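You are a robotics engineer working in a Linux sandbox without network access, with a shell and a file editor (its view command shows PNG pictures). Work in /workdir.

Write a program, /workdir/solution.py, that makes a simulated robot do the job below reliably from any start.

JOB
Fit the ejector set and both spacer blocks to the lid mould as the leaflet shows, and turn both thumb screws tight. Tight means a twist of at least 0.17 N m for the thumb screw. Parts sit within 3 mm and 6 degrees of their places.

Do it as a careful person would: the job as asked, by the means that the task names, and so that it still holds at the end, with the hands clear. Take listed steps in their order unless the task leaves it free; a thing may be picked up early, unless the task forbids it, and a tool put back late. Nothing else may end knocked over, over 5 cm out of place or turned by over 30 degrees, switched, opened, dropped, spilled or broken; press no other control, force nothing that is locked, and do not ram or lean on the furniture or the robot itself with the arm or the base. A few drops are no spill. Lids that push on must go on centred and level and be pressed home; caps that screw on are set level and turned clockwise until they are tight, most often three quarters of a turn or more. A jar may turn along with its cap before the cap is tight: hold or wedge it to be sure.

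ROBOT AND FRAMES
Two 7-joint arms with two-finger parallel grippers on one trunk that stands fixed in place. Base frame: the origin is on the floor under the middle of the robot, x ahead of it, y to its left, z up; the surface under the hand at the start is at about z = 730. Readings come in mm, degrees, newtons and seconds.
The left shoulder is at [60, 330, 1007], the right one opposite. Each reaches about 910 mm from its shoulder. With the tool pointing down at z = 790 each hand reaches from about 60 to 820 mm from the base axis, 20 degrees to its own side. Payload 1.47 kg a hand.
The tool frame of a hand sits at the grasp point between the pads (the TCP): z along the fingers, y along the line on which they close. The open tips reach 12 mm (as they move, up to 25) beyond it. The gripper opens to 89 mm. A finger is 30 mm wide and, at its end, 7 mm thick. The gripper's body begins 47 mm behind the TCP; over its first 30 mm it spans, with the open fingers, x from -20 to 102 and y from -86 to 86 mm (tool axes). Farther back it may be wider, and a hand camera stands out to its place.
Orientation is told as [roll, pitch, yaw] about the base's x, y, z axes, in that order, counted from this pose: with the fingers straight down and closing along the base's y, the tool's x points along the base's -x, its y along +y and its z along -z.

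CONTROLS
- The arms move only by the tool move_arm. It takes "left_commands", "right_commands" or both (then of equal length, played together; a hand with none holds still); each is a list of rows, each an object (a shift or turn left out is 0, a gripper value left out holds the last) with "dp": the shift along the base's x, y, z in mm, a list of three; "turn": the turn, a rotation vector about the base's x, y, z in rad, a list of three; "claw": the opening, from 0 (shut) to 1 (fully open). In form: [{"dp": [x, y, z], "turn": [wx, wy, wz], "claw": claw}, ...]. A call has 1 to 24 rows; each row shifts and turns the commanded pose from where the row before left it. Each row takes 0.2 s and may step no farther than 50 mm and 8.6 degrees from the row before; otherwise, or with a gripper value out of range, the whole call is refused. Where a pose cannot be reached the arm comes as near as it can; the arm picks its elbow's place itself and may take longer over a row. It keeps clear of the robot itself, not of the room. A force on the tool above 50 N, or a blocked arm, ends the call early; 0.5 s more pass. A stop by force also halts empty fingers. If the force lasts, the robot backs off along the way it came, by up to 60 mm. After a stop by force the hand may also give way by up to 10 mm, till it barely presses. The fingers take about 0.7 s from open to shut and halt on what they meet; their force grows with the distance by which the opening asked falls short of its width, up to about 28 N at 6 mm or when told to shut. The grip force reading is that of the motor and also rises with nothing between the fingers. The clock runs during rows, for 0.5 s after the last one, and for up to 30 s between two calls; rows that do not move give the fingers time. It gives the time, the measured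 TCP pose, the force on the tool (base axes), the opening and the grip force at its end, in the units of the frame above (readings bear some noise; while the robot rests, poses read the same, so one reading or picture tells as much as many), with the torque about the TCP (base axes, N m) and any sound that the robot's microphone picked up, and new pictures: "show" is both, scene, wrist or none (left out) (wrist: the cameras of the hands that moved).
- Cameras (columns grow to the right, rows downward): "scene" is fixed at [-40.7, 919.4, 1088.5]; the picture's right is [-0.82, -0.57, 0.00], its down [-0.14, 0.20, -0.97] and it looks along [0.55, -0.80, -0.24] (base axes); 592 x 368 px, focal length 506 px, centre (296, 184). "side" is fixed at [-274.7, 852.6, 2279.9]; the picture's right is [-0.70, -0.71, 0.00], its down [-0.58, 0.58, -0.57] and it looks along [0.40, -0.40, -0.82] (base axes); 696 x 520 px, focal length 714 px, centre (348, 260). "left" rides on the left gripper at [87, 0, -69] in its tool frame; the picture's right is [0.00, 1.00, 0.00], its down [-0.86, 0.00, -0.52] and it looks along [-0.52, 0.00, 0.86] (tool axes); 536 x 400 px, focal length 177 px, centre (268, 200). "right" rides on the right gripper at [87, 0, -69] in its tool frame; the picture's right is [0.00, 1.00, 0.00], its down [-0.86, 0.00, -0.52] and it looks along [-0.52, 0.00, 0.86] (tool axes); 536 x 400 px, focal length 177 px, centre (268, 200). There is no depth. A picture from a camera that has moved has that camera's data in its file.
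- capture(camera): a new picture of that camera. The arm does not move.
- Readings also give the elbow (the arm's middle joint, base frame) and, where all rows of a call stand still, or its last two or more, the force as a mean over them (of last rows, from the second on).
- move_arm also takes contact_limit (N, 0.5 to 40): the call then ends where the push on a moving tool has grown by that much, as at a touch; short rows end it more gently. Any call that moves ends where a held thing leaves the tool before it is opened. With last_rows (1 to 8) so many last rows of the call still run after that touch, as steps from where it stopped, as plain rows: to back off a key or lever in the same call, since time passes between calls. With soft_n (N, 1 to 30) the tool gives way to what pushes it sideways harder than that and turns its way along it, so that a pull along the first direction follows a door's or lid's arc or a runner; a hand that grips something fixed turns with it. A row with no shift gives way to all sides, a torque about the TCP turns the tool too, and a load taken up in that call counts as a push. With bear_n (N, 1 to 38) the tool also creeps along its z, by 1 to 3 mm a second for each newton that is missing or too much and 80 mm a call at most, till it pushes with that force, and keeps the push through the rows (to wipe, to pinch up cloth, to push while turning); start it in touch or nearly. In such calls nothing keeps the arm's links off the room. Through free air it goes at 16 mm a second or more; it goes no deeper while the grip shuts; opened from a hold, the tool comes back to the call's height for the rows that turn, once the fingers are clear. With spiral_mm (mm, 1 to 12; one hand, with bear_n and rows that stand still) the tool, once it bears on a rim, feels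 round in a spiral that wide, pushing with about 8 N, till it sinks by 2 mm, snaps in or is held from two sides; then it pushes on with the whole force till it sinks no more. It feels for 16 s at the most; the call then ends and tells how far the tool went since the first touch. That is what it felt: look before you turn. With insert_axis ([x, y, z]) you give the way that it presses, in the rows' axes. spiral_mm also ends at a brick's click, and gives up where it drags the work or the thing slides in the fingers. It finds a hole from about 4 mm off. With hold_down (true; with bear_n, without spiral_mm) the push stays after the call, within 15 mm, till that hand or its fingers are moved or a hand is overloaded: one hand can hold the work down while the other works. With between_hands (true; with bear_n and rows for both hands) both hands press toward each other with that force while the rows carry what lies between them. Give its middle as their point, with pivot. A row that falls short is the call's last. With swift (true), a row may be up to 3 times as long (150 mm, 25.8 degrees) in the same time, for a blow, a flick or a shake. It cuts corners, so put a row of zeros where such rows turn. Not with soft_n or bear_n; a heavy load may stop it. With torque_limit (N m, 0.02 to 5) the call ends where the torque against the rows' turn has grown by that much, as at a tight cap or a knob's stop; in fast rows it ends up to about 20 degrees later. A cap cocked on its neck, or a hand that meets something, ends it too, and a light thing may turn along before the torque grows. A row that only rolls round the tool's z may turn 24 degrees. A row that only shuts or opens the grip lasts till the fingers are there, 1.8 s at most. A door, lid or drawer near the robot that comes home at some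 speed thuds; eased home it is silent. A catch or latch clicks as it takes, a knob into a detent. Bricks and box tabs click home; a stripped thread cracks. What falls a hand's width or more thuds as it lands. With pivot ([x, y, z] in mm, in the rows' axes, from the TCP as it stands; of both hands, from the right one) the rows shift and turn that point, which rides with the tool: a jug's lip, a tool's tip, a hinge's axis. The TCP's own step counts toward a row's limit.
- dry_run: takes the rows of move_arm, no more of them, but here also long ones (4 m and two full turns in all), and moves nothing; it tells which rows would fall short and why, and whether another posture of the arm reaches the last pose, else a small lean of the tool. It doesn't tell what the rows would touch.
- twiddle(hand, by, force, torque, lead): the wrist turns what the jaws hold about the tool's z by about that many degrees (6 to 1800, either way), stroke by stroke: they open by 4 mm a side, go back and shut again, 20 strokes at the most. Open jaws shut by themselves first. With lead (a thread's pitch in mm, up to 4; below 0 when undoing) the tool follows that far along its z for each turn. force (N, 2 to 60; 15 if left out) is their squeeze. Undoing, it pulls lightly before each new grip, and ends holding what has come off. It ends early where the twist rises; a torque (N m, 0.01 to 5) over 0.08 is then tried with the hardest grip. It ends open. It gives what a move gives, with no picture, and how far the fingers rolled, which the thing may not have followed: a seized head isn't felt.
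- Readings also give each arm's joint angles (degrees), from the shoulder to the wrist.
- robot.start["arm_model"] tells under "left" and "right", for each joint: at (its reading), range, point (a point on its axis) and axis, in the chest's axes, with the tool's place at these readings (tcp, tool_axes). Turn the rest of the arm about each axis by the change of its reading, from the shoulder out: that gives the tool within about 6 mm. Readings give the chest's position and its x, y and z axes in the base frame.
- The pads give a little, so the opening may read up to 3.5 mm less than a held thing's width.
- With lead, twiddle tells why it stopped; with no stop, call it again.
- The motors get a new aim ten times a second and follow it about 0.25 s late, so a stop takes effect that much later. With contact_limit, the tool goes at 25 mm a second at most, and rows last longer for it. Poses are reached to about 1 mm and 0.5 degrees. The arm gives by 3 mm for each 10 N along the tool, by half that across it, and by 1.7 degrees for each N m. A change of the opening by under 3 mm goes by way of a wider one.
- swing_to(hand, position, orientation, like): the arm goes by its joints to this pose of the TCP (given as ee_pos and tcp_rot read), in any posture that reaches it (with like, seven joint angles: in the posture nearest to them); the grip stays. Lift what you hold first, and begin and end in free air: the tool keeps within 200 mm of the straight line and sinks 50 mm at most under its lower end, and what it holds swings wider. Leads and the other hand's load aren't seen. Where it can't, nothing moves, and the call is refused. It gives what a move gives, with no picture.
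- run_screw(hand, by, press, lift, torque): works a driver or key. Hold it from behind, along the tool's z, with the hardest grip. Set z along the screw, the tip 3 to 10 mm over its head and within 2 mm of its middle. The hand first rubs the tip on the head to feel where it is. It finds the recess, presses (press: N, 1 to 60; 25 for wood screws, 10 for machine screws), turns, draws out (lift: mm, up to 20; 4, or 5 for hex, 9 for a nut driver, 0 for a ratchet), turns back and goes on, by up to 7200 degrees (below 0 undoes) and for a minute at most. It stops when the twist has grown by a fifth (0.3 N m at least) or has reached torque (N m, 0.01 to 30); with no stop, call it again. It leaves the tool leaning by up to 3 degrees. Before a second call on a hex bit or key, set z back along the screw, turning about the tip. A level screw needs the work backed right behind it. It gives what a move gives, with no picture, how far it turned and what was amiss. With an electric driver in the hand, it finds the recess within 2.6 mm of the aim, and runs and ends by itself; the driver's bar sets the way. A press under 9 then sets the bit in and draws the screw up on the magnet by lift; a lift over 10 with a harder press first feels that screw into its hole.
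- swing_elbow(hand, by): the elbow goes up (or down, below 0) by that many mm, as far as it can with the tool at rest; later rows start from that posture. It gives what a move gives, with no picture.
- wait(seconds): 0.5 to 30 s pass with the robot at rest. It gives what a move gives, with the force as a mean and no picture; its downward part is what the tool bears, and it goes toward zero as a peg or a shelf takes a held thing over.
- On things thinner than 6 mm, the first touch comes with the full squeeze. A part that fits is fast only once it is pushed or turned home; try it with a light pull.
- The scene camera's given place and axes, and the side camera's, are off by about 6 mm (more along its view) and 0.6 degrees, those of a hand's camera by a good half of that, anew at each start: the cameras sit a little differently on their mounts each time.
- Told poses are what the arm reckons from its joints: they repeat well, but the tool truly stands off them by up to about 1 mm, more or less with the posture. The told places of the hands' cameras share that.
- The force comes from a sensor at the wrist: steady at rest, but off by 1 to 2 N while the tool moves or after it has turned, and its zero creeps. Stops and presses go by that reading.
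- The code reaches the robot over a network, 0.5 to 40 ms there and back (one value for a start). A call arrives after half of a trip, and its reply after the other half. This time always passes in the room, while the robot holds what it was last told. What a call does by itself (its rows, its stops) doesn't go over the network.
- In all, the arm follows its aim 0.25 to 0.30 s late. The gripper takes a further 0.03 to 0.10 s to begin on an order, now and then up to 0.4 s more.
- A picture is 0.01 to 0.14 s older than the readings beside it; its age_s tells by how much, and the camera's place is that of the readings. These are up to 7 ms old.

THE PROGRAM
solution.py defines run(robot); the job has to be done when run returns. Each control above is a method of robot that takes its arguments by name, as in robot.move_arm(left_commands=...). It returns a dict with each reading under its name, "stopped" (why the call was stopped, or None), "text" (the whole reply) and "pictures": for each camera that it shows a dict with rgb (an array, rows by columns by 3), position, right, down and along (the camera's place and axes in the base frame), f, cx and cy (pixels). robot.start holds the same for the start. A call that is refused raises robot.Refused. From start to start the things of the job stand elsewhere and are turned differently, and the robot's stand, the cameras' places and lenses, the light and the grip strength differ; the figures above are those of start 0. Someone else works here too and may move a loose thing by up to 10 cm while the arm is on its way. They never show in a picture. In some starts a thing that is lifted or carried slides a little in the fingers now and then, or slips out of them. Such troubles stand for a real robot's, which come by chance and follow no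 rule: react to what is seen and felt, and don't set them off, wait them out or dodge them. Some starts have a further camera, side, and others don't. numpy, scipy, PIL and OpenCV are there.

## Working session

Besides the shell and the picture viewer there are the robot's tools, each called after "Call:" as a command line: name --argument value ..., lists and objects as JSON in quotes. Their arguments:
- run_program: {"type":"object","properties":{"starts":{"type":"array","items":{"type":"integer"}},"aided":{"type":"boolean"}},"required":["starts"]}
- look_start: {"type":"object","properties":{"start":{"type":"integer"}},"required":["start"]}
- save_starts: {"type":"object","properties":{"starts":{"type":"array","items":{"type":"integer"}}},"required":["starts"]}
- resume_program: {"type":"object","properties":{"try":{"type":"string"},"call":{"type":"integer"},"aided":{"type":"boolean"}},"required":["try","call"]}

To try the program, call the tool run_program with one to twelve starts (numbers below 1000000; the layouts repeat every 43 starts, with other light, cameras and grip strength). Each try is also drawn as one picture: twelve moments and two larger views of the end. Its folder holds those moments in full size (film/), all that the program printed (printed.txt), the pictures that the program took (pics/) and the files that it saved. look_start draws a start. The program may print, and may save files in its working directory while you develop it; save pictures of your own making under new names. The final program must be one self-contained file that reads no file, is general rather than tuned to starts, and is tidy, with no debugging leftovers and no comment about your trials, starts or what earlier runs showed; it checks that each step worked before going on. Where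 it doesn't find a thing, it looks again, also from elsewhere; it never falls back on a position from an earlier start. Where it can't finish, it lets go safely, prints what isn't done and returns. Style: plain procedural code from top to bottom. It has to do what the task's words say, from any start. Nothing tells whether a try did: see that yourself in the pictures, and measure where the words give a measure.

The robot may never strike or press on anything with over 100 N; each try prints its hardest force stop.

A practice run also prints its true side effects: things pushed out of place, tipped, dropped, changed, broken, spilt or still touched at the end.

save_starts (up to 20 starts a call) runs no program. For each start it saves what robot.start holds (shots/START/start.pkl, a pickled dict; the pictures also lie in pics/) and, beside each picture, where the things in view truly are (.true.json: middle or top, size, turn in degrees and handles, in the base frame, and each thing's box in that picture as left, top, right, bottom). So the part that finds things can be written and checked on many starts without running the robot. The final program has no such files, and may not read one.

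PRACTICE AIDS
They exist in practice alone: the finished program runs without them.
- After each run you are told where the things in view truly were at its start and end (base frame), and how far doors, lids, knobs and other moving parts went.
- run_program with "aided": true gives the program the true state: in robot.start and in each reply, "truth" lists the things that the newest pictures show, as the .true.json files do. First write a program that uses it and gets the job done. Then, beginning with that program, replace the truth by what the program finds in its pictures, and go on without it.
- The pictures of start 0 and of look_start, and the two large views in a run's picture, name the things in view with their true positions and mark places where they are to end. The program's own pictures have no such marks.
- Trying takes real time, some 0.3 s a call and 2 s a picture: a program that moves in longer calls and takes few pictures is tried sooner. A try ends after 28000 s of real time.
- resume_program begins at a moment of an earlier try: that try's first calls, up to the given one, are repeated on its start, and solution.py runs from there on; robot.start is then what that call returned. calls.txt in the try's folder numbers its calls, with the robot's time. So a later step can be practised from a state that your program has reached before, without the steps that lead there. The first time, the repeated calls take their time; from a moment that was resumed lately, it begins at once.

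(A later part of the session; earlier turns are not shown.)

Call:
run_program --starts '[596710,761133,866647,46827,312509,268900,235177,813770,841572,752428,869297,642959]'

```text
start 596710: the program ran to its end; ended at 1191 s after 519 calls; force stops 0; side effects: none; picture: runs/029_start596710/film.png
truly, at the start (base frame, mm): pin plate middle [498.0, 375.0, 756.0], turned -90.0 degrees; back plate middle [498.0, -165.0, 756.0], turned -90.0 degrees; guide pillar middle [293.0, -87.0, 777.0], turned -90.0 degrees; spring sleeve middle [297.0, 110.0, 752.0], turned -179.0 degrees; spacer block middle [330.0, 342.0, 766.0], turned -85.0 degrees; guide pillar middle [293.0, -137.0, 777.0], turned -90.0 degrees; spring sleeve middle [310.0, -5.0, 752.0], turned -127.0 degrees; spacer block middle [416.0, -127.0, 766.0], turned 77.0 degrees; ejector pin middle [293.0, 444.0, 778.0], turned -90.0 degrees; ejector pin middle [293.0, 398.0, 778.0], turned -90.0 degrees; ejector pin middle [293.0, 352.0, 778.0], turned -90.0 degrees; ejector pin middle [293.0, 306.0, 778.0], turned -90.0 degrees; thumb screw middle [293.0, -189.0, 768.0], turned -90.0 degrees; thumb screw middle [293.0, -243.0, 768.0], turned -90.0 degrees; lid mould middle [448.0, 105.0, 774.0], turned -90.0 degrees; mould kit board middle [408.0, 105.0, 748.0], turned -90.0 degrees
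truly, at the end (base frame, mm): pin plate middle [449.0, 105.0, 819.0], turned -91.0 degrees; back plate middle [448.0, 105.0, 829.0], turned -91.0 degrees; guide pillar middle [449.0, 183.0, 807.0], turned -105.0 degrees; spring sleeve middle [449.0, 183.0, 804.0], turned -168.0 degrees; spacer block middle [386.0, 105.0, 818.0], turned -90.0 degrees; guide pillar middle [447.0, 27.0, 807.0], turned -87.0 degrees; spring sleeve middle [448.0, 27.0, 804.0], turned -127.0 degrees; spacer block middle [510.0, 105.0, 818.0], turned 90.0 degrees; ejector pin middle [423.0, 154.0, 788.0], turned -94.0 degrees; ejector pin middle [422.0, 58.0, 788.0], turned -89.0 degrees; ejector pin middle [475.0, 153.0, 788.0], turned -88.0 degrees; ejector pin middle [473.0, 57.0, 788.0], turned -106.0 degrees; thumb screw middle [450.0, 143.0, 838.0], turned 61.0 degrees; thumb screw middle [448.0, 67.0, 838.0], turned 57.0 degrees
the thumb screw is tight: it bears 0.27 N m
the thumb screw is tight: it bears 0.27 N m

start 761133: the program ran to its end; ended at 2022 s after 923 calls; force stops 0; side effects: none; picture: runs/029_start761133/film.png
truly, at the start (base frame, mm): pin plate middle [598.0, 325.0, 756.0], turned -90.0 degrees; back plate middle [598.0, -215.0, 756.0], turned -90.0 degrees; guide pillar middle [393.0, -137.0, 777.0], turned -90.0 degrees; spring sleeve middle [442.0, 248.0, 752.0], turned -126.0 degrees; spacer block middle [343.0, 300.0, 766.0], turned 78.0 degrees; guide pillar middle [393.0, -187.0, 777.0], turned -90.0 degrees; spring sleeve middle [366.0, 153.0, 752.0], turned 84.0 degrees; spacer block middle [546.0, -85.0, 766.0], turned 179.0 degrees; ejector pin middle [393.0, 394.0, 778.0], turned -90.0 degrees; ejector pin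 middle [393.0, 348.0, 778.0], turned -90.0 degrees; ejector pin middle [393.0, 302.0, 778.0], turned -90.0 degrees; ejector pin middle [393.0, 256.0, 778.0], turned -90.0 degrees; thumb screw middle [393.0, -239.0, 768.0], turned -90.0 degrees; thumb screw middle [393.0, -293.0, 768.0], turned -90.0 degrees; lid mould middle [548.0, 55.0, 774.0], turned -90.0 degrees; mould kit board middle [508.0, 55.0, 748.0], turned -90.0 degrees
truly, at the end (base frame, mm): pin plate middle [548.0, 55.0, 819.0], turned -91.0 degrees; back plate middle [548.0, 55.0, 829.0], turned -91.0 degrees; guide pillar middle [549.0, 133.0, 807.0], turned -83.0 degrees; spring sleeve middle [549.0, 134.0, 804.0], turned -131.0 degrees; spacer block middle [343.0, 300.0, 766.0], turned 78.0 degrees; guide pillar middle [547.0, -23.0, 807.0], turned -105.0 degrees; spring sleeve middle [547.0, -24.0, 804.0], turned 84.0 degrees; spacer block middle [543.0, -100.0, 766.0], turned 167.0 degrees; ejector pin middle [522.0, 103.0, 788.0], turned -92.0 degrees; ejector pin middle [522.0, 7.0, 788.0], turned -94.0 degrees; ejector pin middle [575.0, 103.0, 788.0], turned -94.0 degrees; ejector pin middle [574.0, 7.0, 788.0], turned -88.0 degrees; thumb screw middle [549.0, 93.0, 838.0], turned 43.0 degrees; thumb screw middle [548.0, 17.0, 838.0], turned 57.0 degrees
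the guide pillar left the fingers; trying again
the guide pillar does not go on; trying again
the thumb screw left the fingers; trying again
the thumb screw is tight: it bears 0.27 N m
the thumb screw is tight: it bears 0.27 N m
the spacer block cannot be taken as it lay; trying again
the spacer block cannot be taken as it lay; trying again
the spacer block cannot be taken as it lay; trying again
the spacer block cannot be taken as it lay; trying again
the fingers met something at the spacer block; trying again
the fingers met something at the spacer block; trying again
the fingers met something at the spacer block; trying again
the fingers met something at the spacer block; trying again
the fingers met something at the spacer block; trying again
the fingers met something at the spacer block; trying again
Stopping: one spacer block could not be fitted. Not fitted: spacer block, spacer block.

start 866647: the program ran to its end; ended at 1317 s after 553 calls; force stops 0; side effects: none; picture: runs/029_start866647/film.png
truly, at the start (base frame, mm): pin plate middle [598.0, 375.0, 756.0], turned -90.0 degrees; back plate middle [598.0, -165.0, 756.0], turned -90.0 degrees; guide pillar middle [393.0, -87.0, 777.0], turned -90.0 degrees; spring sleeve middle [438.0, -41.0, 752.0], turned -132.0 degrees; spacer block middle [430.0, 480.0, 766.0], turned -2.0 degrees; guide pillar middle [393.0, -137.0, 777.0], turned -90.0 degrees; spring sleeve middle [436.0, 121.0, 752.0], turned -50.0 degrees; spacer block middle [512.0, -255.0, 766.0], turned -76.0 degrees; ejector pin middle [393.0, 444.0, 778.0], turned -90.0 degrees; ejector pin middle [393.0, 398.0, 778.0], turned -90.0 degrees; ejector pin middle [393.0, 352.0, 778.0], turned -90.0 degrees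; ejector pin middle [393.0, 306.0, 778.0], turned -90.0 degrees; thumb screw middle [393.0, -189.0, 768.0], turned -90.0 degrees; thumb screw middle [393.0, -243.0, 768.0], turned -90.0 degrees; lid mould middle [548.0, 105.0, 774.0], turned -90.0 degrees; mould kit board middle [508.0, 105.0, 748.0], turned -90.0 degrees
truly, at the end (base frame, mm): pin plate middle [548.0, 105.0, 819.0], turned -91.0 degrees; back plate middle [548.0, 105.0, 829.0], turned -91.0 degrees; guide pillar middle [549.0, 183.0, 807.0], turned -101.0 degrees; spring sleeve middle [548.0, 27.0, 804.0], turned -130.0 degrees; spacer block middle [486.0, 105.0, 818.0], turned -90.0 degrees; guide pillar middle [547.0, 27.0, 807.0], turned -94.0 degrees; spring sleeve middle [549.0, 184.0, 804.0], turned -58.0 degrees; spacer block middle [610.0, 105.0, 818.0], turned -90.0 degrees; ejector pin middle [523.0, 154.0, 788.0], turned -92.0 degrees; ejector pin middle [522.0, 58.0, 788.0], turned -92.0 degrees; ejector pin middle [575.0, 153.0, 788.0], turned -88.0 degrees; ejector pin middle [573.0, 57.0, 788.0], turned -84.0 degrees; thumb screw middle [549.0, 143.0, 838.0], turned 58.0 degrees; thumb screw middle [547.0, 67.0, 838.0], turned 59.0 degrees; reject base with a missing corner middle [220.0, 810.0, 861.0], turned 98.0 degrees; ribbed case lid middle [70.0, 840.0, 864.0], turned -7.0 degrees
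the ejector pin is not seen in its place; trying again
the ejector pin is not seen in its place; trying again
the thumb screw is tight: it bears 0.27 N m
the thumb screw is tight: it bears 0.29 N m

start 46827: the program ran to its end; ended at 1179 s after 509 calls; force stops 0; side effects: none; picture: runs/029_start46827/film.png
truly, at the start (base frame, mm): pin plate middle [598.0, 375.0, 756.0], turned -90.0 degrees; back plate middle [598.0, -165.0, 756.0], turned -90.0 degrees; guide pillar middle [393.0, -87.0, 777.0], turned -90.0 degrees; spring sleeve middle [356.0, 460.0, 752.0], turned 96.0 degrees; spacer block middle [434.0, 432.0, 766.0], turned -86.0 degrees; guide pillar middle [393.0, -137.0, 777.0], turned -90.0 degrees; spring sleeve middle [356.0, 258.0, 752.0], turned 64.0 degrees; spacer block middle [488.0, -165.0, 766.0], turned -88.0 degrees; ejector pin middle [393.0, 444.0, 778.0], turned -90.0 degrees; ejector pin middle [393.0, 398.0, 778.0], turned -90.0 degrees; ejector pin middle [393.0, 352.0, 778.0], turned -90.0 degrees; ejector pin middle [393.0, 306.0, 778.0], turned -90.0 degrees; thumb screw middle [393.0, -189.0, 768.0], turned -90.0 degrees; thumb screw middle [393.0, -243.0, 768.0], turned -90.0 degrees; lid mould middle [548.0, 105.0, 774.0], turned -90.0 degrees; mould kit board middle [508.0, 105.0, 748.0], turned -90.0 degrees
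truly, at the end (base frame, mm): pin plate middle [548.0, 105.0, 819.0], turned -91.0 degrees; back plate middle [548.0, 104.0, 829.0], turned -91.0 degrees; guide pillar middle [549.0, 183.0, 807.0], turned -91.0 degrees; spring sleeve middle [547.0, 27.0, 804.0], turned 100.0 degrees; spacer block middle [486.0, 105.0, 818.0], turned -90.0 degrees; guide pillar middle [547.0, 27.0, 807.0], turned -82.0 degrees; spring sleeve middle [548.0, 183.0, 804.0], turned 69.0 degrees; spacer block middle [610.0, 105.0, 818.0], turned -90.0 degrees; ejector pin middle [523.0, 153.0, 788.0], turned -91.0 degrees; ejector pin middle [521.0, 57.0, 788.0], turned -92.0 degrees; ejector pin middle [575.0, 152.0, 788.0], turned -91.0 degrees; ejector pin middle [573.0, 56.0, 788.0], turned -105.0 degrees; thumb screw middle [549.0, 143.0, 838.0], turned 62.0 degrees; thumb screw middle [547.0, 67.0, 838.0], turned 57.0 degrees
the thumb screw is tight: it bears 0.31 N m
the thumb screw is tight: it bears 0.30 N m

start 312509: the program ran to its end; ended at 1148 s after 501 calls; force stops 0; side effects: none; picture: runs/029_start312509/film.png
truly, at the start (base frame, mm): pin plate middle [598.0, 275.0, 756.0], turned -90.0 degrees; back plate middle [598.0, -265.0, 756.0], turned -90.0 degrees; guide pillar middle [393.0, -187.0, 777.0], turned -90.0 degrees; spring sleeve middle [406.0, 21.0, 752.0], turned 11.0 degrees; spacer block middle [347.0, 77.0, 766.0], turned -99.0 degrees; guide pillar middle [393.0, -237.0, 777.0], turned -90.0 degrees; spring sleeve middle [444.0, 185.0, 752.0], turned -103.0 degrees; spacer block middle [418.0, -448.0, 764.0], turned -159.0 degrees; ejector pin middle [393.0, 344.0, 778.0], turned -90.0 degrees; ejector pin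 middle [393.0, 298.0, 778.0], turned -90.0 degrees; ejector pin middle [393.0, 252.0, 778.0], turned -90.0 degrees; ejector pin middle [393.0, 206.0, 778.0], turned -90.0 degrees; thumb screw middle [393.0, -289.0, 768.0], turned -90.0 degrees; thumb screw middle [393.0, -343.0, 768.0], turned -90.0 degrees; lid mould middle [548.0, 5.0, 774.0], turned -90.0 degrees; mould kit board middle [508.0, 5.0, 748.0], turned -90.0 degrees
truly, at the end (base frame, mm): pin plate middle [548.0, 5.0, 819.0], turned -91.0 degrees; back plate middle [548.0, 5.0, 829.0], turned -91.0 degrees; guide pillar middle [549.0, 83.0, 807.0], turned -91.0 degrees; spring sleeve middle [548.0, -73.0, 804.0], turned 3.0 degrees; spacer block middle [610.0, 5.0, 818.0], turned -90.0 degrees; guide pillar middle [547.0, -73.0, 807.0], turned -86.0 degrees; spring sleeve middle [549.0, 83.0, 804.0], turned -108.0 degrees; spacer block middle [486.0, 5.0, 818.0], turned -90.0 degrees; ejector pin middle [523.0, 54.0, 788.0], turned -94.0 degrees; ejector pin middle [522.0, -42.0, 788.0], turned -89.0 degrees; ejector pin middle [575.0, 53.0, 788.0], turned -91.0 degrees; ejector pin middle [573.0, -43.0, 788.0], turned -94.0 degrees; thumb screw middle [549.0, 43.0, 838.0], turned 62.0 degrees; thumb screw middle [547.0, -33.0, 838.0], turned 59.0 degrees; reject base with a missing corner middle [220.0, 710.0, 861.0], turned 98.0 degrees
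the thumb screw is tight: it bears 0.27 N m
the thumb screw is tight: it bears 0.29 N m

start 268900: the simulator could not run this start; take another

start 235177: the simulator could not run this start; take another

start 813770: the program ran to its end; ended at 1184 s after 539 calls; force stops 0; side effects: none; picture: runs/029_start813770/film.png
truly, at the start (base frame, mm): pin plate middle [548.0, 275.0, 756.0], turned -90.0 degrees; back plate middle [548.0, -265.0, 756.0], turned -90.0 degrees; guide pillar middle [343.0, -187.0, 777.0], turned -90.0 degrees; spring sleeve middle [338.0, -108.0, 752.0], turned -152.0 degrees; spacer block middle [438.0, 275.0, 766.0], turned -92.0 degrees; guide pillar middle [343.0, -237.0, 777.0], turned -90.0 degrees; spring sleeve middle [319.0, 130.0, 752.0], turned -76.0 degrees; spacer block middle [383.0, -157.0, 766.0], turned -88.0 degrees; ejector pin middle [343.0, 344.0, 778.0], turned -90.0 degrees; ejector pin middle [343.0, 298.0, 778.0], turned -90.0 degrees; ejector pin middle [343.0, 252.0, 778.0], turned -90.0 degrees; ejector pin middle [343.0, 206.0, 778.0], turned -90.0 degrees; thumb screw middle [343.0, -289.0, 768.0], turned -90.0 degrees; thumb screw middle [343.0, -343.0, 768.0], turned -90.0 degrees; lid mould middle [498.0, 5.0, 774.0], turned -90.0 degrees; mould kit board middle [458.0, 5.0, 748.0], turned -90.0 degrees
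truly, at the end (base frame, mm): pin plate middle [498.0, 4.0, 819.0], turned -91.0 degrees; back plate middle [498.0, 4.0, 829.0], turned -91.0 degrees; guide pillar middle [499.0, 82.0, 807.0], turned -96.0 degrees; spring sleeve middle [498.0, -73.0, 804.0], turned -159.0 degrees; spacer block middle [436.0, 5.0, 818.0], turned -90.0 degrees; guide pillar middle [497.0, -73.0, 807.0], turned -88.0 degrees; spring sleeve middle [499.0, 83.0, 804.0], turned -77.0 degrees; spacer block middle [560.0, 5.0, 818.0], turned -90.0 degrees; ejector pin middle [473.0, 53.0, 788.0], turned -90.0 degrees; ejector pin middle [472.0, -43.0, 788.0], turned -94.0 degrees; ejector pin middle [525.0, 52.0, 788.0], turned -91.0 degrees; ejector pin middle [523.0, -44.0, 788.0], turned -93.0 degrees; thumb screw middle [499.0, 42.0, 838.0], turned 57.0 degrees; thumb screw middle [497.0, -34.0, 838.0], turned 55.0 degrees
the thumb screw is tight: it bears 0.27 N m
the thumb screw is tight: it bears 0.29 N m

start 841572: the program ran to its end; ended at 1884 s after 889 calls; force stops 0; side effects: none; picture: runs/029_start841572/film.png
truly, at the start (base frame, mm): pin plate middle [648.0, 275.0, 756.0], turned -90.0 degrees; back plate middle [648.0, -265.0, 756.0], turned -90.0 degrees; guide pillar middle [443.0, -187.0, 777.0], turned -90.0 degrees; spring sleeve middle [364.0, 304.0, 740.0], turned 19.0 degrees; spacer block middle [559.0, 352.0, 766.0], turned 97.0 degrees; guide pillar middle [443.0, -237.0, 777.0], turned -90.0 degrees; spring sleeve middle [410.0, 97.0, 752.0], turned 110.0 degrees; spacer block middle [558.0, -356.0, 766.0], turned -102.0 degrees; ejector pin middle [443.0, 344.0, 778.0], turned -90.0 degrees; ejector pin middle [443.0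, 298.0, 778.0], turned -90.0 degrees; ejector pin middle [443.0, 252.0, 778.0], turned -90.0 degrees; ejector pin middle [443.0, 206.0, 778.0], turned -90.0 degrees; thumb screw middle [443.0, -289.0, 768.0], turned -90.0 degrees; thumb screw middle [443.0, -343.0, 768.0], turned -90.0 degrees; lid mould middle [598.0, 5.0, 774.0], turned -90.0 degrees; mould kit board middle [558.0, 5.0, 748.0], turned -90.0 degrees
truly, at the end (base frame, mm): pin plate middle [598.0, 4.0, 819.0], turned -92.0 degrees; back plate middle [598.0, 4.0, 829.0], turned -91.0 degrees; guide pillar middle [599.0, 83.0, 807.0], turned -75.0 degrees; spring sleeve middle [597.0, -73.0, 804.0], turned 8.0 degrees; spacer block middle [660.0, 4.0, 818.0], turned 90.0 degrees; guide pillar middle [597.0, -73.0, 807.0], turned -105.0 degrees; spring sleeve middle [599.0, 83.0, 804.0], turned 114.0 degrees; spacer block middle [536.0, 5.0, 818.0], turned -90.0 degrees; ejector pin middle [573.0, 54.0, 788.0], turned -84.0 degrees; ejector pin middle [571.0, -43.0, 788.0], turned -137.0 degrees; ejector pin middle [625.0, 52.0, 788.0], turned -108.0 degrees; ejector pin middle [623.0, -44.0, 788.0], turned -107.0 degrees; thumb screw middle [599.0, 42.0, 838.0], turned 58.0 degrees; thumb screw middle [597.0, -34.0, 838.0], turned 54.0 degrees
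the two hands do not agree where the mould is; trying again
the spring sleeve is not where it was; trying again
the ejector pin is not seen in its place; trying again
the ejector pin is not seen in its place; trying again
the thumb screw is tight: it bears 0.29 N m
the thumb screw is tight: it bears 0.29 N m

start 752428: the simulator could not run this start; take another

start 869297: the program ran to its end; ended at 1340 s after 596 calls; force stops 0; side effects: none; picture: runs/029_start869297/film.png
truly, at the start (base frame, mm): pin plate middle [598.0, 325.0, 756.0], turned -90.0 degrees; back plate middle [598.0, -215.0, 756.0], turned -90.0 degrees; guide pillar middle [393.0, -137.0, 777.0], turned -90.0 degrees; spring sleeve middle [347.0, 102.0, 752.0], turned 45.0 degrees; spacer block middle [410.0, 212.0, 766.0], turned 4.0 degrees; guide pillar middle [393.0, -187.0, 777.0], turned -90.0 degrees; spring sleeve middle [341.0, -157.0, 752.0], turned 115.0 degrees; spacer block middle [467.0, -288.0, 766.0], turned 105.0 degrees; ejector pin middle [393.0, 394.0, 778.0], turned -90.0 degrees; ejector pin middle [393.0, 348.0, 778.0], turned -90.0 degrees; ejector pin middle [393.0, 302.0, 778.0], turned -90.0 degrees; ejector pin middle [393.0, 256.0, 778.0], turned -90.0 degrees; thumb screw middle [393.0, -239.0, 768.0], turned -90.0 degrees; thumb screw middle [393.0, -293.0, 768.0], turned -90.0 degrees; lid mould middle [548.0, 55.0, 774.0], turned -90.0 degrees; mould kit board middle [508.0, 55.0, 748.0], turned -90.0 degrees
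truly, at the end (base frame, mm): pin plate middle [548.0, 56.0, 819.0], turned -91.0 degrees; back plate middle [548.0, 56.0, 829.0], turned -92.0 degrees; guide pillar middle [549.0, 133.0, 807.0], turned -99.0 degrees; spring sleeve middle [549.0, 133.0, 804.0], turned 44.0 degrees; spacer block middle [610.0, 55.0, 818.0], turned -90.0 degrees; guide pillar middle [547.0, -23.0, 807.0], turned -84.0 degrees; spring sleeve middle [547.0, -23.0, 804.0], turned 118.0 degrees; spacer block middle [486.0, 55.0, 818.0], turned 90.0 degrees; ejector pin middle [523.0, 104.0, 788.0], turned -99.0 degrees; ejector pin middle [522.0, 8.0, 788.0], turned -94.0 degrees; ejector pin middle [575.0, 104.0, 788.0], turned -91.0 degrees; ejector pin middle [574.0, 8.0, 788.0], turned -90.0 degrees; thumb screw middle [549.0, 94.0, 838.0], turned 58.0 degrees; thumb screw middle [547.0, 18.0, 838.0], turned 59.0 degrees; reject base with a missing corner middle [220.0, 760.0, 861.0], turned 98.0 degrees
the thumb screw is tight: it bears 0.28 N m
the thumb screw is tight: it bears 0.27 N m

start 642959: the simulator could not run this start; take another
```

View /workdir/runs/029_start761133/film.png

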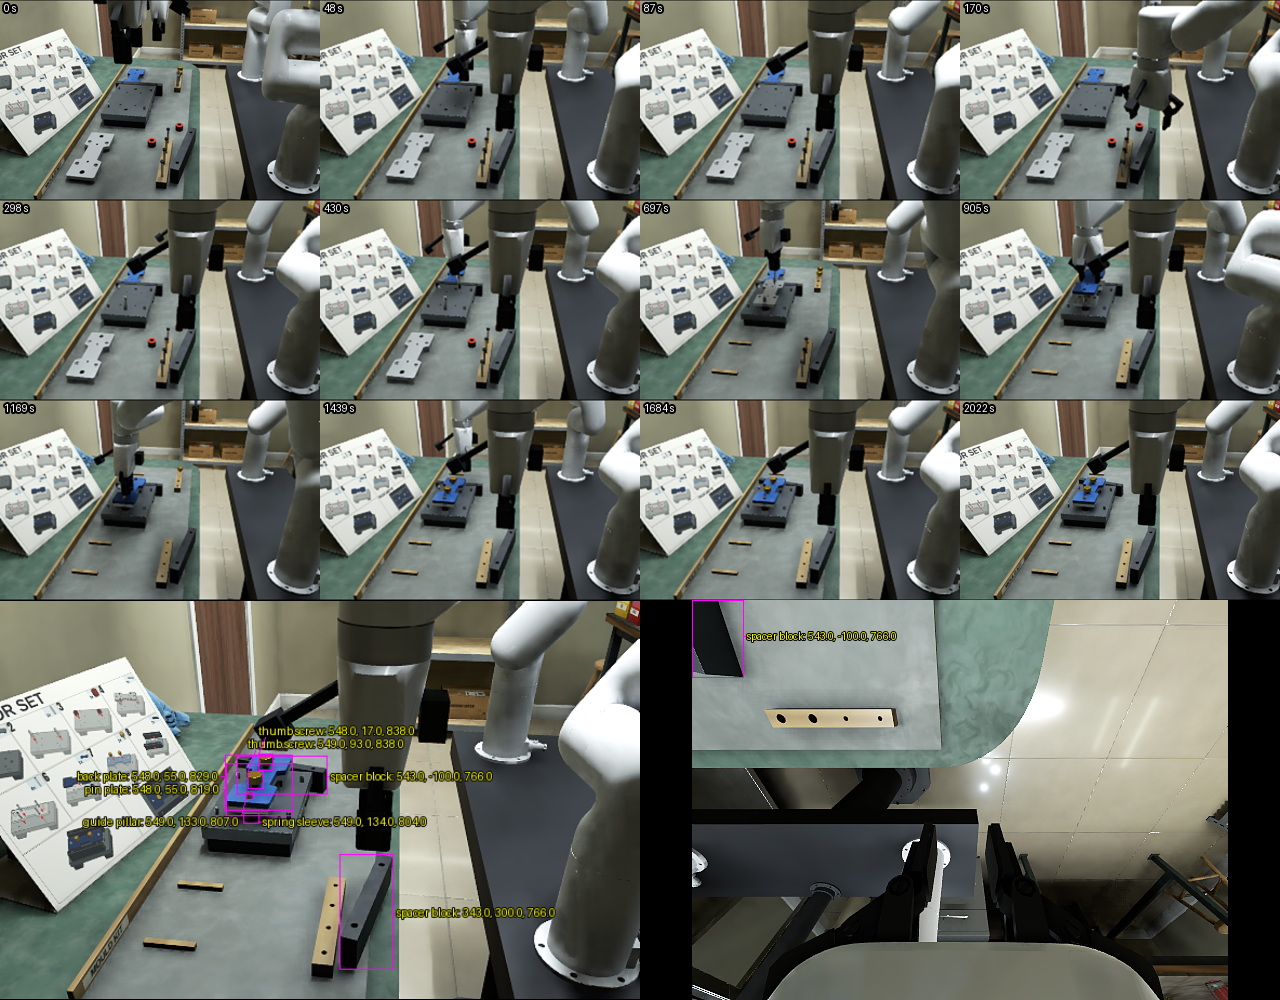

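```bash
cd /workdir && cat src/50_planning.py; ls runs/029_*; ls runs/029_start761133/pics | wc -l
```

```text
# ---------------------------------------------------------------- planning

def reach_cost(hand, pose):
    """How awkward a tool pose is for an arm; infinite where it cannot be had."""
    outward = apply(pose, WRIST) - SHOULDER[hand]
    distance = np.linalg.norm(outward)
    if not WRIST_REACH[0] < distance < WRIST_REACH[1] or pose[:2, 2] @ unit(outward[:2]) > 0.55:
        return np.inf
    twist = abs(yaw_and_tilt(hand, pose)[0] - bearing(hand, pose[:3, 3]) - 180)
    if twist > 160:
        return np.inf
    across = -pose[1, 3] * np.sign(SHOULDER[hand][1])
    return max(distance - 660, 0) / 15 + max(270 - distance, 0) / 20 + (twist / 110) ** 4 + max(across + 100, 0) / 150


def tilt_cost(tools):
    tilt = np.degrees(np.arccos(np.clip(-tools[..., 2, 2], -1, 1)))
    return tilt / 11 + np.maximum(tilt - 60, 0) / 8 + 8 * np.abs(tools[..., 2, 1])


def room_cost(tool, openings, bodies):
    gap = min(clearance(tool, opening, bodies) for opening in openings)
    return np.inf if gap < 0.8 else max(6 / gap - 1, 0)


def symmetries(kind):
    return np.array([frame(axes=turn_about(UP, yaw)) for yaw in range(0, 360, 15 if is_round(kind) else 180)])


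def tidied(kind, pose):
    """The same placing of a part, told with its z up where it has no top, and a round one's y level."""
    if PARTS[kind]["either end up"] and pose[2, 2] < 0:
        pose = pose @ end_for_end(kind)
    if is_round(kind) and abs(pose[2, 2]) < 0.97:
        pose = pose @ frame(axes=turn_about(UP, heading_of(pose[2, :2])))
    return pose


def end_for_end(kind):
    return frame(UP * PARTS[kind]["height"], turn_about([0, 1, 0], 180))


@functools.cache
def grips(kind, for_fitting):
    """Ways to hold a part, as (cost, the tool's pose in the part's frame, the width between the fingers)."""
    shape, ways = PARTS[kind], []
    shifts = (0,) if is_round(kind) else (0, 20, -20, 40, -40) if kind == "spacer block" else (0, 46, -46, 70, -70)
    for lean, along, aside in itertools.product(range(-165, 181, 15), shifts, (0, 6, -6, 11, -11)):
        if aside and (not is_round(kind) or lean == 0):
            continue
        cost = abs(along) / 12 + abs(aside) / 5
        axes = tool_axes(0 if is_round(kind) else 90, lean)
        for rank, (height, width, reach) in enumerate(shape["holds"] + ([] if for_fitting else shape["other holds"])):
            if "plate" in kind and bool(along) != (width > 50):
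                continue
            for depth in {reach, *((8.0, 5.5, 4.0, 2.8, 2.0) if is_round(kind) and abs(lean) >= 30 else ())}:
                place = [0, along, height] + axes @ [aside, 0, depth - finger_reach(width)]
                ways.append((cost + 1.5 * rank + max(16 / depth - 2, 0), frame(place, axes), width))
        if not for_fitting and "plate" not in kind and abs(lean) <= 45 and not along:
            for side, depth in itertools.product((90, -90), (12, 9, 5, 1.2)):
                axes = turn_about(UP, 90) @ turn_about([1, 0, 0], side) @ tool_axes(0, lean)
                place = UP * shape["height"] / 2 + axes @ [aside, 0, depth - finger_reach(shape["height"])]
                inward = unit(axes[:, 2] * [1, 0, 0])
                ways += [(cost + 4 + (12 - depth + out) / 3, frame(place - out * inward, axes), shape["height"])
                         for out in ((0,) if is_round(kind) else (0, 4, 8))]
    return ways


def is_refused(hand, tool):
    """Whether a tool pose is like one that has turned out to be out of reach or blocked."""
    return any(np.linalg.norm(tool[:3, 3] - pose[:3, 3]) < 25 and np.abs(tool - pose)[:3, :3].max() < 0.15
               for other, pose in STATE["refused"] + STATE["blocked"] if other == hand)


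def best_stand(hand, poses, grip, variants, bodies, steepest, lift, like=None):
    """Of some poses of a part, the one where a grip is had best, as (cost, pose, variant).

    A variant is (cost, the openings that need room, the height by which the tool is raised).
    It is better for the tool to be turned like the pose `like`.
    """
    tools = poses @ grip
    choices = []
    for i in np.flatnonzero((-tools[:, 2, 2] > np.cos(np.radians(steepest))) & (np.abs(tools[:, 2, 1]) < 0.65)):
        cost = tilt_cost(tools[i]) + max(reach_cost(hand, tools[i]), reach_cost(hand, moved(tools[i], lift * UP)))
        if like is not None:
            cost += abs(yaw_and_tilt(hand, tools[i])[0] - yaw_and_tilt(hand, like)[0]) / 100
        if cost < np.inf and not is_refused(hand, tools[i]):
            choices += [(cost + variant[0], i, variant) for variant in variants]
    best = (np.inf, None, None)
    for cost, i, variant in sorted(choices):
        if cost > best[0] - 0.3:
            break
        cost += room_cost(moved(tools[i], variant[2] * UP), variant[1], bodies)
        if cost < best[0]:
            best = (cost, poses[i], variant)
    return best


def best_plan(part, targets, for_fitting):
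    """The best hand, grip and poses by which a part gets to one of some poses, or None."""
    kind, shape, others = part["kind"], PARTS[part["kind"]], surroundings(part)
    starts = part["pose"] @ symmetries(kind)
    if shape["either end up"]:
        starts = np.concatenate([starts, starts @ end_for_end(kind)])
    ways = [(cost + tilt_cost(starts @ grip).min() + tilt_cost(targets @ grip).min(), cost, grip, width)
            for cost, grip, width in grips(kind, for_fitting)]
    least, plan = 34.0, None
    for bound, cost, grip, width in sorted(ways, key=lambda way: way[0]):
        if bound > least - 1:
            break
        if clearance(part["pose"] @ grip, width + 10, [(part["pose"], shape["solids"])]) < 3:
            continue
        openings = [(extra, (width + room, width), 0) for extra, room in ((0, 24), (0.7, 14), (2, 8))
                    if width + room < FULL_OPENING]
        heights = shape["drops"] if for_fitting else (0, 4, 8, 12) if kind in RACKED else (0,)
        drops = [((drop - heights[0]) / (6 if for_fitting else 2), (width + RELEASE_ROOM, width), drop)
                 for drop in heights]
        for hand, choices in itertools.product(HANDS, [starts] if is_round(kind) else starts[:, None]):
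            pick_cost, start, opening = best_stand(hand, choices, grip, openings, others, 64, 50)
            if cost + pick_cost < least:
                place_cost, target, drop = best_stand(hand, targets, grip, drops, others,
                                                      92 if for_fitting else 64, shape["travel"] + 8, start @ grip)
                if cost + pick_cost + place_cost < least:
                    least = cost + pick_cost + place_cost
                    plan = {"hand": hand, "grip": grip, "width": width, "start": start, "opening": opening[1][0],
                            "target": target, "drop": drop[2]}
    dbg("plan", kind, least, plan and (plan["hand"], plan["width"], plan["opening"], plan["drop"], plan["grip"][:3, 3].round(1).tolist(), [(round(yaw_and_tilt(plan["hand"], plan[e] @ plan["grip"])[0]), np.degrees(yaw_and_tilt(plan["hand"], plan[e] @ plan["grip"])[1]).round().tolist()) for e in ("start", "target")]))
    return plan


def within_reach(hand, goals):
    """Asks the robot whether an arm gets through some poses."""
    text = order("dry_run", **{f"{hand}_commands": rows_through(hand, goals, 300.0, 45.0)})["text"]
    return "fall short" not in text


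def plan_move(part, targets, for_fitting):
    """The best plan that the robot says it can follow, or None."""
    STATE["refused"] = []
    for _ in range(12):
        plan = best_plan(part, targets, for_fitting) if len(targets) else None
        if plan is None:
            break
        hand, pick, place = plan["hand"], plan["start"] @ plan["grip"], plan["target"] @ plan["grip"]
        take_turn(hand)
        way = [moved(pick, 60 * UP), pick, moved(pick, 60 * UP), moved(place, PARTS[part["kind"]]["travel"] * UP),
               moved(place, plan["drop"] * UP)]
        if not within_reach(hand, way[:2]):
            STATE["refused"].append((hand, pick))
        elif not within_reach(hand, way):
            STATE["refused"].append((hand, place))
        else:
            return plan
    return None


def resting_places(part, turns):
    """Poses of a part on free stretches of the board, after turns about y and x; of a plate also on its battens."""
    kind, mould = part["kind"], STATE["mould"]
    others = [(mould, FIXTURES[2:])] + surroundings(part)[1:]
    spots = grid(mould @ frame([-40, 0, 5]), 120, 390, 15.0).reshape(-1, 3)
    room = np.minimum(distance_to(others, spots, 70.0), apply(inverse(mould), spots)[:, 0] + 205)
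    room -= 0.05 * np.linalg.norm(spots - part["pose"][:3, 3], axis=1)
    rest = Rotation.from_euler("yx", turns, degrees=True).as_matrix()
    stores = mould @ frame(PARTS[kind]["stores"][0]) @ symmetries(kind) if "plate" in kind else []
    poses = [pose for pose in stores if distance_to(others[1:], apply(pose, part_skin(kind))).min() > 5]
    while len(poses) < 40 and room.max() > 20:
        spot = spots[room.argmax()]
        room[np.linalg.norm(spots - spot, axis=1) < 150] = -np.inf
        for yaw, roll in itertools.product(range(0, 360, 30), (0, 180)):
            axes = turn_about(UP, yaw) @ rest @ turn_about(UP, roll)
            pose = frame(spot, axes) @ frame(-UP * PARTS[kind]["height"] / 2)
            pose = moved(pose, UP * (mould[2, 3] - apply(pose, part_skin(kind))[:, 2].min()))
            if distance_to(others, apply(pose, part_skin(kind))).min() > 20:
                poses.append(pose)
    return np.array(poses)


def ways_out(part):
    """Level shifts that a part is free to make, first those that take it farthest into the open."""
    others, cloud = surroundings(part), apply(part["pose"], part_skin(part["kind"]))
    heights = height_map(others, 150.0)
    crowd = ndimage.gaussian_filter(np.float32(heights > cloud[:, 2].min() + 6), 15)
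    crowd += 3 * ndimage.gaussian_filter(np.float32(heights < TABLE_Z - 50), 20)
    ways = []
    for heading in range(0, 360, 15):
        for length in range(5, 165, 5):
            way = turn_about(UP, heading) @ [length, 0, 0]
            if distance_to(others, cloud + way + 2 * UP).min() < -2:
                break
            if length % 20 == 0:
                ways.append((height_under(crowd, (cloud + way)[None, :, :2]).mean() + length / 1500, way))
    return [way for _, way in sorted(ways, key=lambda choice: choice[0])]


def plan_push(part):
    """A hand, a pose of its shut fingers beside a part, and the way along which they push it; or None."""
    kind, others, random = part["kind"], surroundings(part), STATE["random"]
    body = [(part["pose"], PARTS[kind]["solids"])]
    points = apply(part["pose"], part_skin(kind) * ([0, 0, 1] if is_round(kind) else 1))
    for way in ways_out(part):
        choices = []
        for point in random.choice(points, 300):
            askew = Rotation.from_rotvec(random.normal(0, 18, 3) * (random.random(3) < 0.35), degrees=True).as_matrix()
            axes = tool_axes(heading_of(way) + 90 * random.integers(4)) @ askew
            touch = [13 * random.integers(-1, 2), 5.5 * random.integers(-1, 2), finger_reach(0) - 0.5]
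            tool = frame(point - axes @ touch, axes)
            if min(clearance(moved(tool, share * way), 0, others) for share in (0, 0.5)) < 1.5:
                continue
            while distance_to(body, apply(tool, gripper_skin(0))).min() < 2.5:
                tool = moved(tool, -3 * unit(way))
            path = [15 * UP, 35 * UP, *np.outer(np.linspace(0, 1, 9), way)]
            if all(clearance(moved(tool, step), 0, others) > 1.5 for step in path):
                beside = np.linalg.norm(np.cross(point - middle_of(kind, part["pose"]), unit(way)))
                cost = beside / 5 + tilt_cost(tool)
                choices += [(cost + max(reach_cost(hand, moved(tool, step)) for step in path), hand, tool)
                            for hand in HANDS]
        cost, hand, tool = min(choices, key=lambda choice: choice[0], default=(np.inf, None, None))
        if cost < np.inf:
            dbg("pushplan", kind, cost, hand, way, tool[:3, 3] - STATE["mould"][:3, 3], tool[:3, 2])
            return hand, tool, way
    return None


runs/029_start235177:
pics
printed.txt
solution.py

runs/029_start268900:
pics
printed.txt
solution.py

runs/029_start312509:
calls.txt
film
film.png
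pics
printed.txt
solution.py

runs/029_start46827:
calls.txt
film
film.png
pics
printed.txt
solution.py

runs/029_start596710:
calls.txt
film
film.png
pics
printed.txt
solution.py

runs/029_start642959:
pics
printed.txt
solution.py

runs/029_start752428:
pics
printed.txt
solution.py

runs/029_start761133:
calls.txt
film
film.png
pics
printed.txt
solution.py

runs/029_start813770:
calls.txt
film
film.png
pics
printed.txt
solution.py

runs/029_start841572:
calls.txt
film
film.png
pics
printed.txt
solution.py

runs/029_start866647:
calls.txt
film
film.png
pics
printed.txt
solution.py

runs/029_start869297:
calls.txt
film
film.png
pics
printed.txt
solution.py
326
```

```bash
cd /workdir && for s in 235177 268900 642959 752428; do echo == $s; cat runs/029_start$s/printed.txt | head; ls runs/029_start$s/pics | wc -l; ls -l --time-style=full-iso runs/029_start$s/pics | tail -2; done; for s in 596710 761133 866647 46827 312509 813770 841572 869297; do ls -l --time-style=full-iso runs/029_start$s/pics | sed -n '2p;$p' | awk '{printf "%s %s  ",$7,$9}'; echo; done; df -h /workdir /tmp | cat; du -sh runs; free -g; nproc; ls runs/029_start761133/pics | grep png | tr '\n' ' '
```

```text
== 235177
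66
-rw-r--r-- 1 agent agent    195 1970-01-01 00:00:00.000000000 +0000 089_left.json
-rw-r--r-- 1 agent agent 266702 1970-01-01 00:00:00.000000000 +0000 089_left.png
== 268900
72
-rw-r--r-- 1 agent agent    200 1970-01-01 00:00:00.000000000 +0000 108_left.json
-rw-r--r-- 1 agent agent 267568 1970-01-01 00:00:00.000000000 +0000 108_left.png
== 642959
66
-rw-r--r-- 1 agent agent    199 1970-01-01 00:00:00.000000000 +0000 087_left.json
-rw-r--r-- 1 agent agent 332646 1970-01-01 00:00:00.000000000 +0000 087_left.png
== 752428
66
-rw-r--r-- 1 agent agent    198 1970-01-01 00:00:00.000000000 +0000 092_right.json
-rw-r--r-- 1 agent agent 293057 1970-01-01 00:00:00.000000000 +0000 092_right.png
00:00:00.000000000 000_left.json  00:00:00.000000000 568_left.png  
00:00:00.000000000 000_left.json  00:00:00.000000000 980_right.png  
00:00:00.000000000 000_left.json  00:00:00.000000000 603_left.png  
00:00:00.000000000 000_left.json  00:00:00.000000000 560_left.png  
00:00:00.000000000 000_left.json  00:00:00.000000000 553_right.png  
00:00:00.000000000 000_left.json  00:00:00.000000000 589_left.png  
00:00:00.000000000 000_left.json  00:00:00.000000000 950_right.png  
00:00:00.000000000 000_left.json  00:00:00.000000000 649_right.png  
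Filesystem      Size  Used Avail Use% Mounted on
/dev/vda        252G   14G   68G  18% /
/dev/vda        252G   14G   68G  18% /
12G	runs
               total        used        free      shared  buff/cache   available
Mem:               3           0           3           0           0           3
Swap:              0           0           0
2
000_left.png 000_right.png 000_scene.png 000_side.png 002_left.png 005_right.png 009_left.png 011_left.png 014_left.png 016_left.png 019_left.png 022_left.png 024_left.png 027_left.png 032_right.png 035_right.png 037_right.png 040_right.png 043_right.png 045_right.png 048_right.png 050_right.png 054_right.png 056_right.png 059_right.png 061_right.png 069_left.png 071_left.png 074_left.png 076_left.png 081_right.png 086_right.png 091_right.png 097_left.png 102_left.png 107_left.png 113_left.png 117_left.png 122_left.png 128_left.png 133_left.png 137_left.png 144_left.png 154_left.png 165_left.png 173_right.png 183_right.png 185_right.png 187_right.png 192_right.png 196_right.png 200_right.png 207_right.png 216_right.png 270_right.png 276_right.png 283_right.png 285_right.png 287_right.png 292_right.png 296_right.png 300_right.png 306_right.png 317_right.png 333_right.png 340_left.png 349_left.png 358_left.png 363_left.png 372_left.png 380_left.png 385_left.png 394_left.png 404_left.png 409_left.png 419_left.png 434_left.png 439_left.png 449_left.png 462_left.png 467_left.png 477_left.png 493_left.png 499_left.png 509_left.png 537_left.png 544_right.png 553_right.png 567_right.png 572_right.png 581_right.png 583_right.png 586_right.png 590_right.png 594_right.png 598_right.png 604_right.png 615_right.png 630_left.png 666_left.png 673_right.png 682_right.png 720_right.png 729_right.png 731_right.png 733_right.png 736_right.png 740_right.png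 744_right.png 754_right.png 756_right.png 758_right.png 761_right.png 764_right.png 769_right.png 777_right.png 779_right.png 781_right.png 784_right.png 787_right.png 791_right.png 803_right.png 805_right.png 807_right.png 811_right.png 815_right.png 819_right.png 827_left.png 836_right.png 838_right.png 840_right.png 844_right.png 848_right.png 852_right.png 858_right.png 863_right.png 865_right.png 867_right.png 872_right.png 876_right.png 880_right.png 887_right.png 892_right.png 894_right.png 896_right.png 900_right.png 904_right.png 908_right.png 914_right.png 921_right.png 923_right.png 925_right.png 929_right.png 933_right.png 937_right.png 945_left.png 954_right.png 956_right.png 958_right.png 963_right.png 967_right.png 971_right.png 980_right.png 
```

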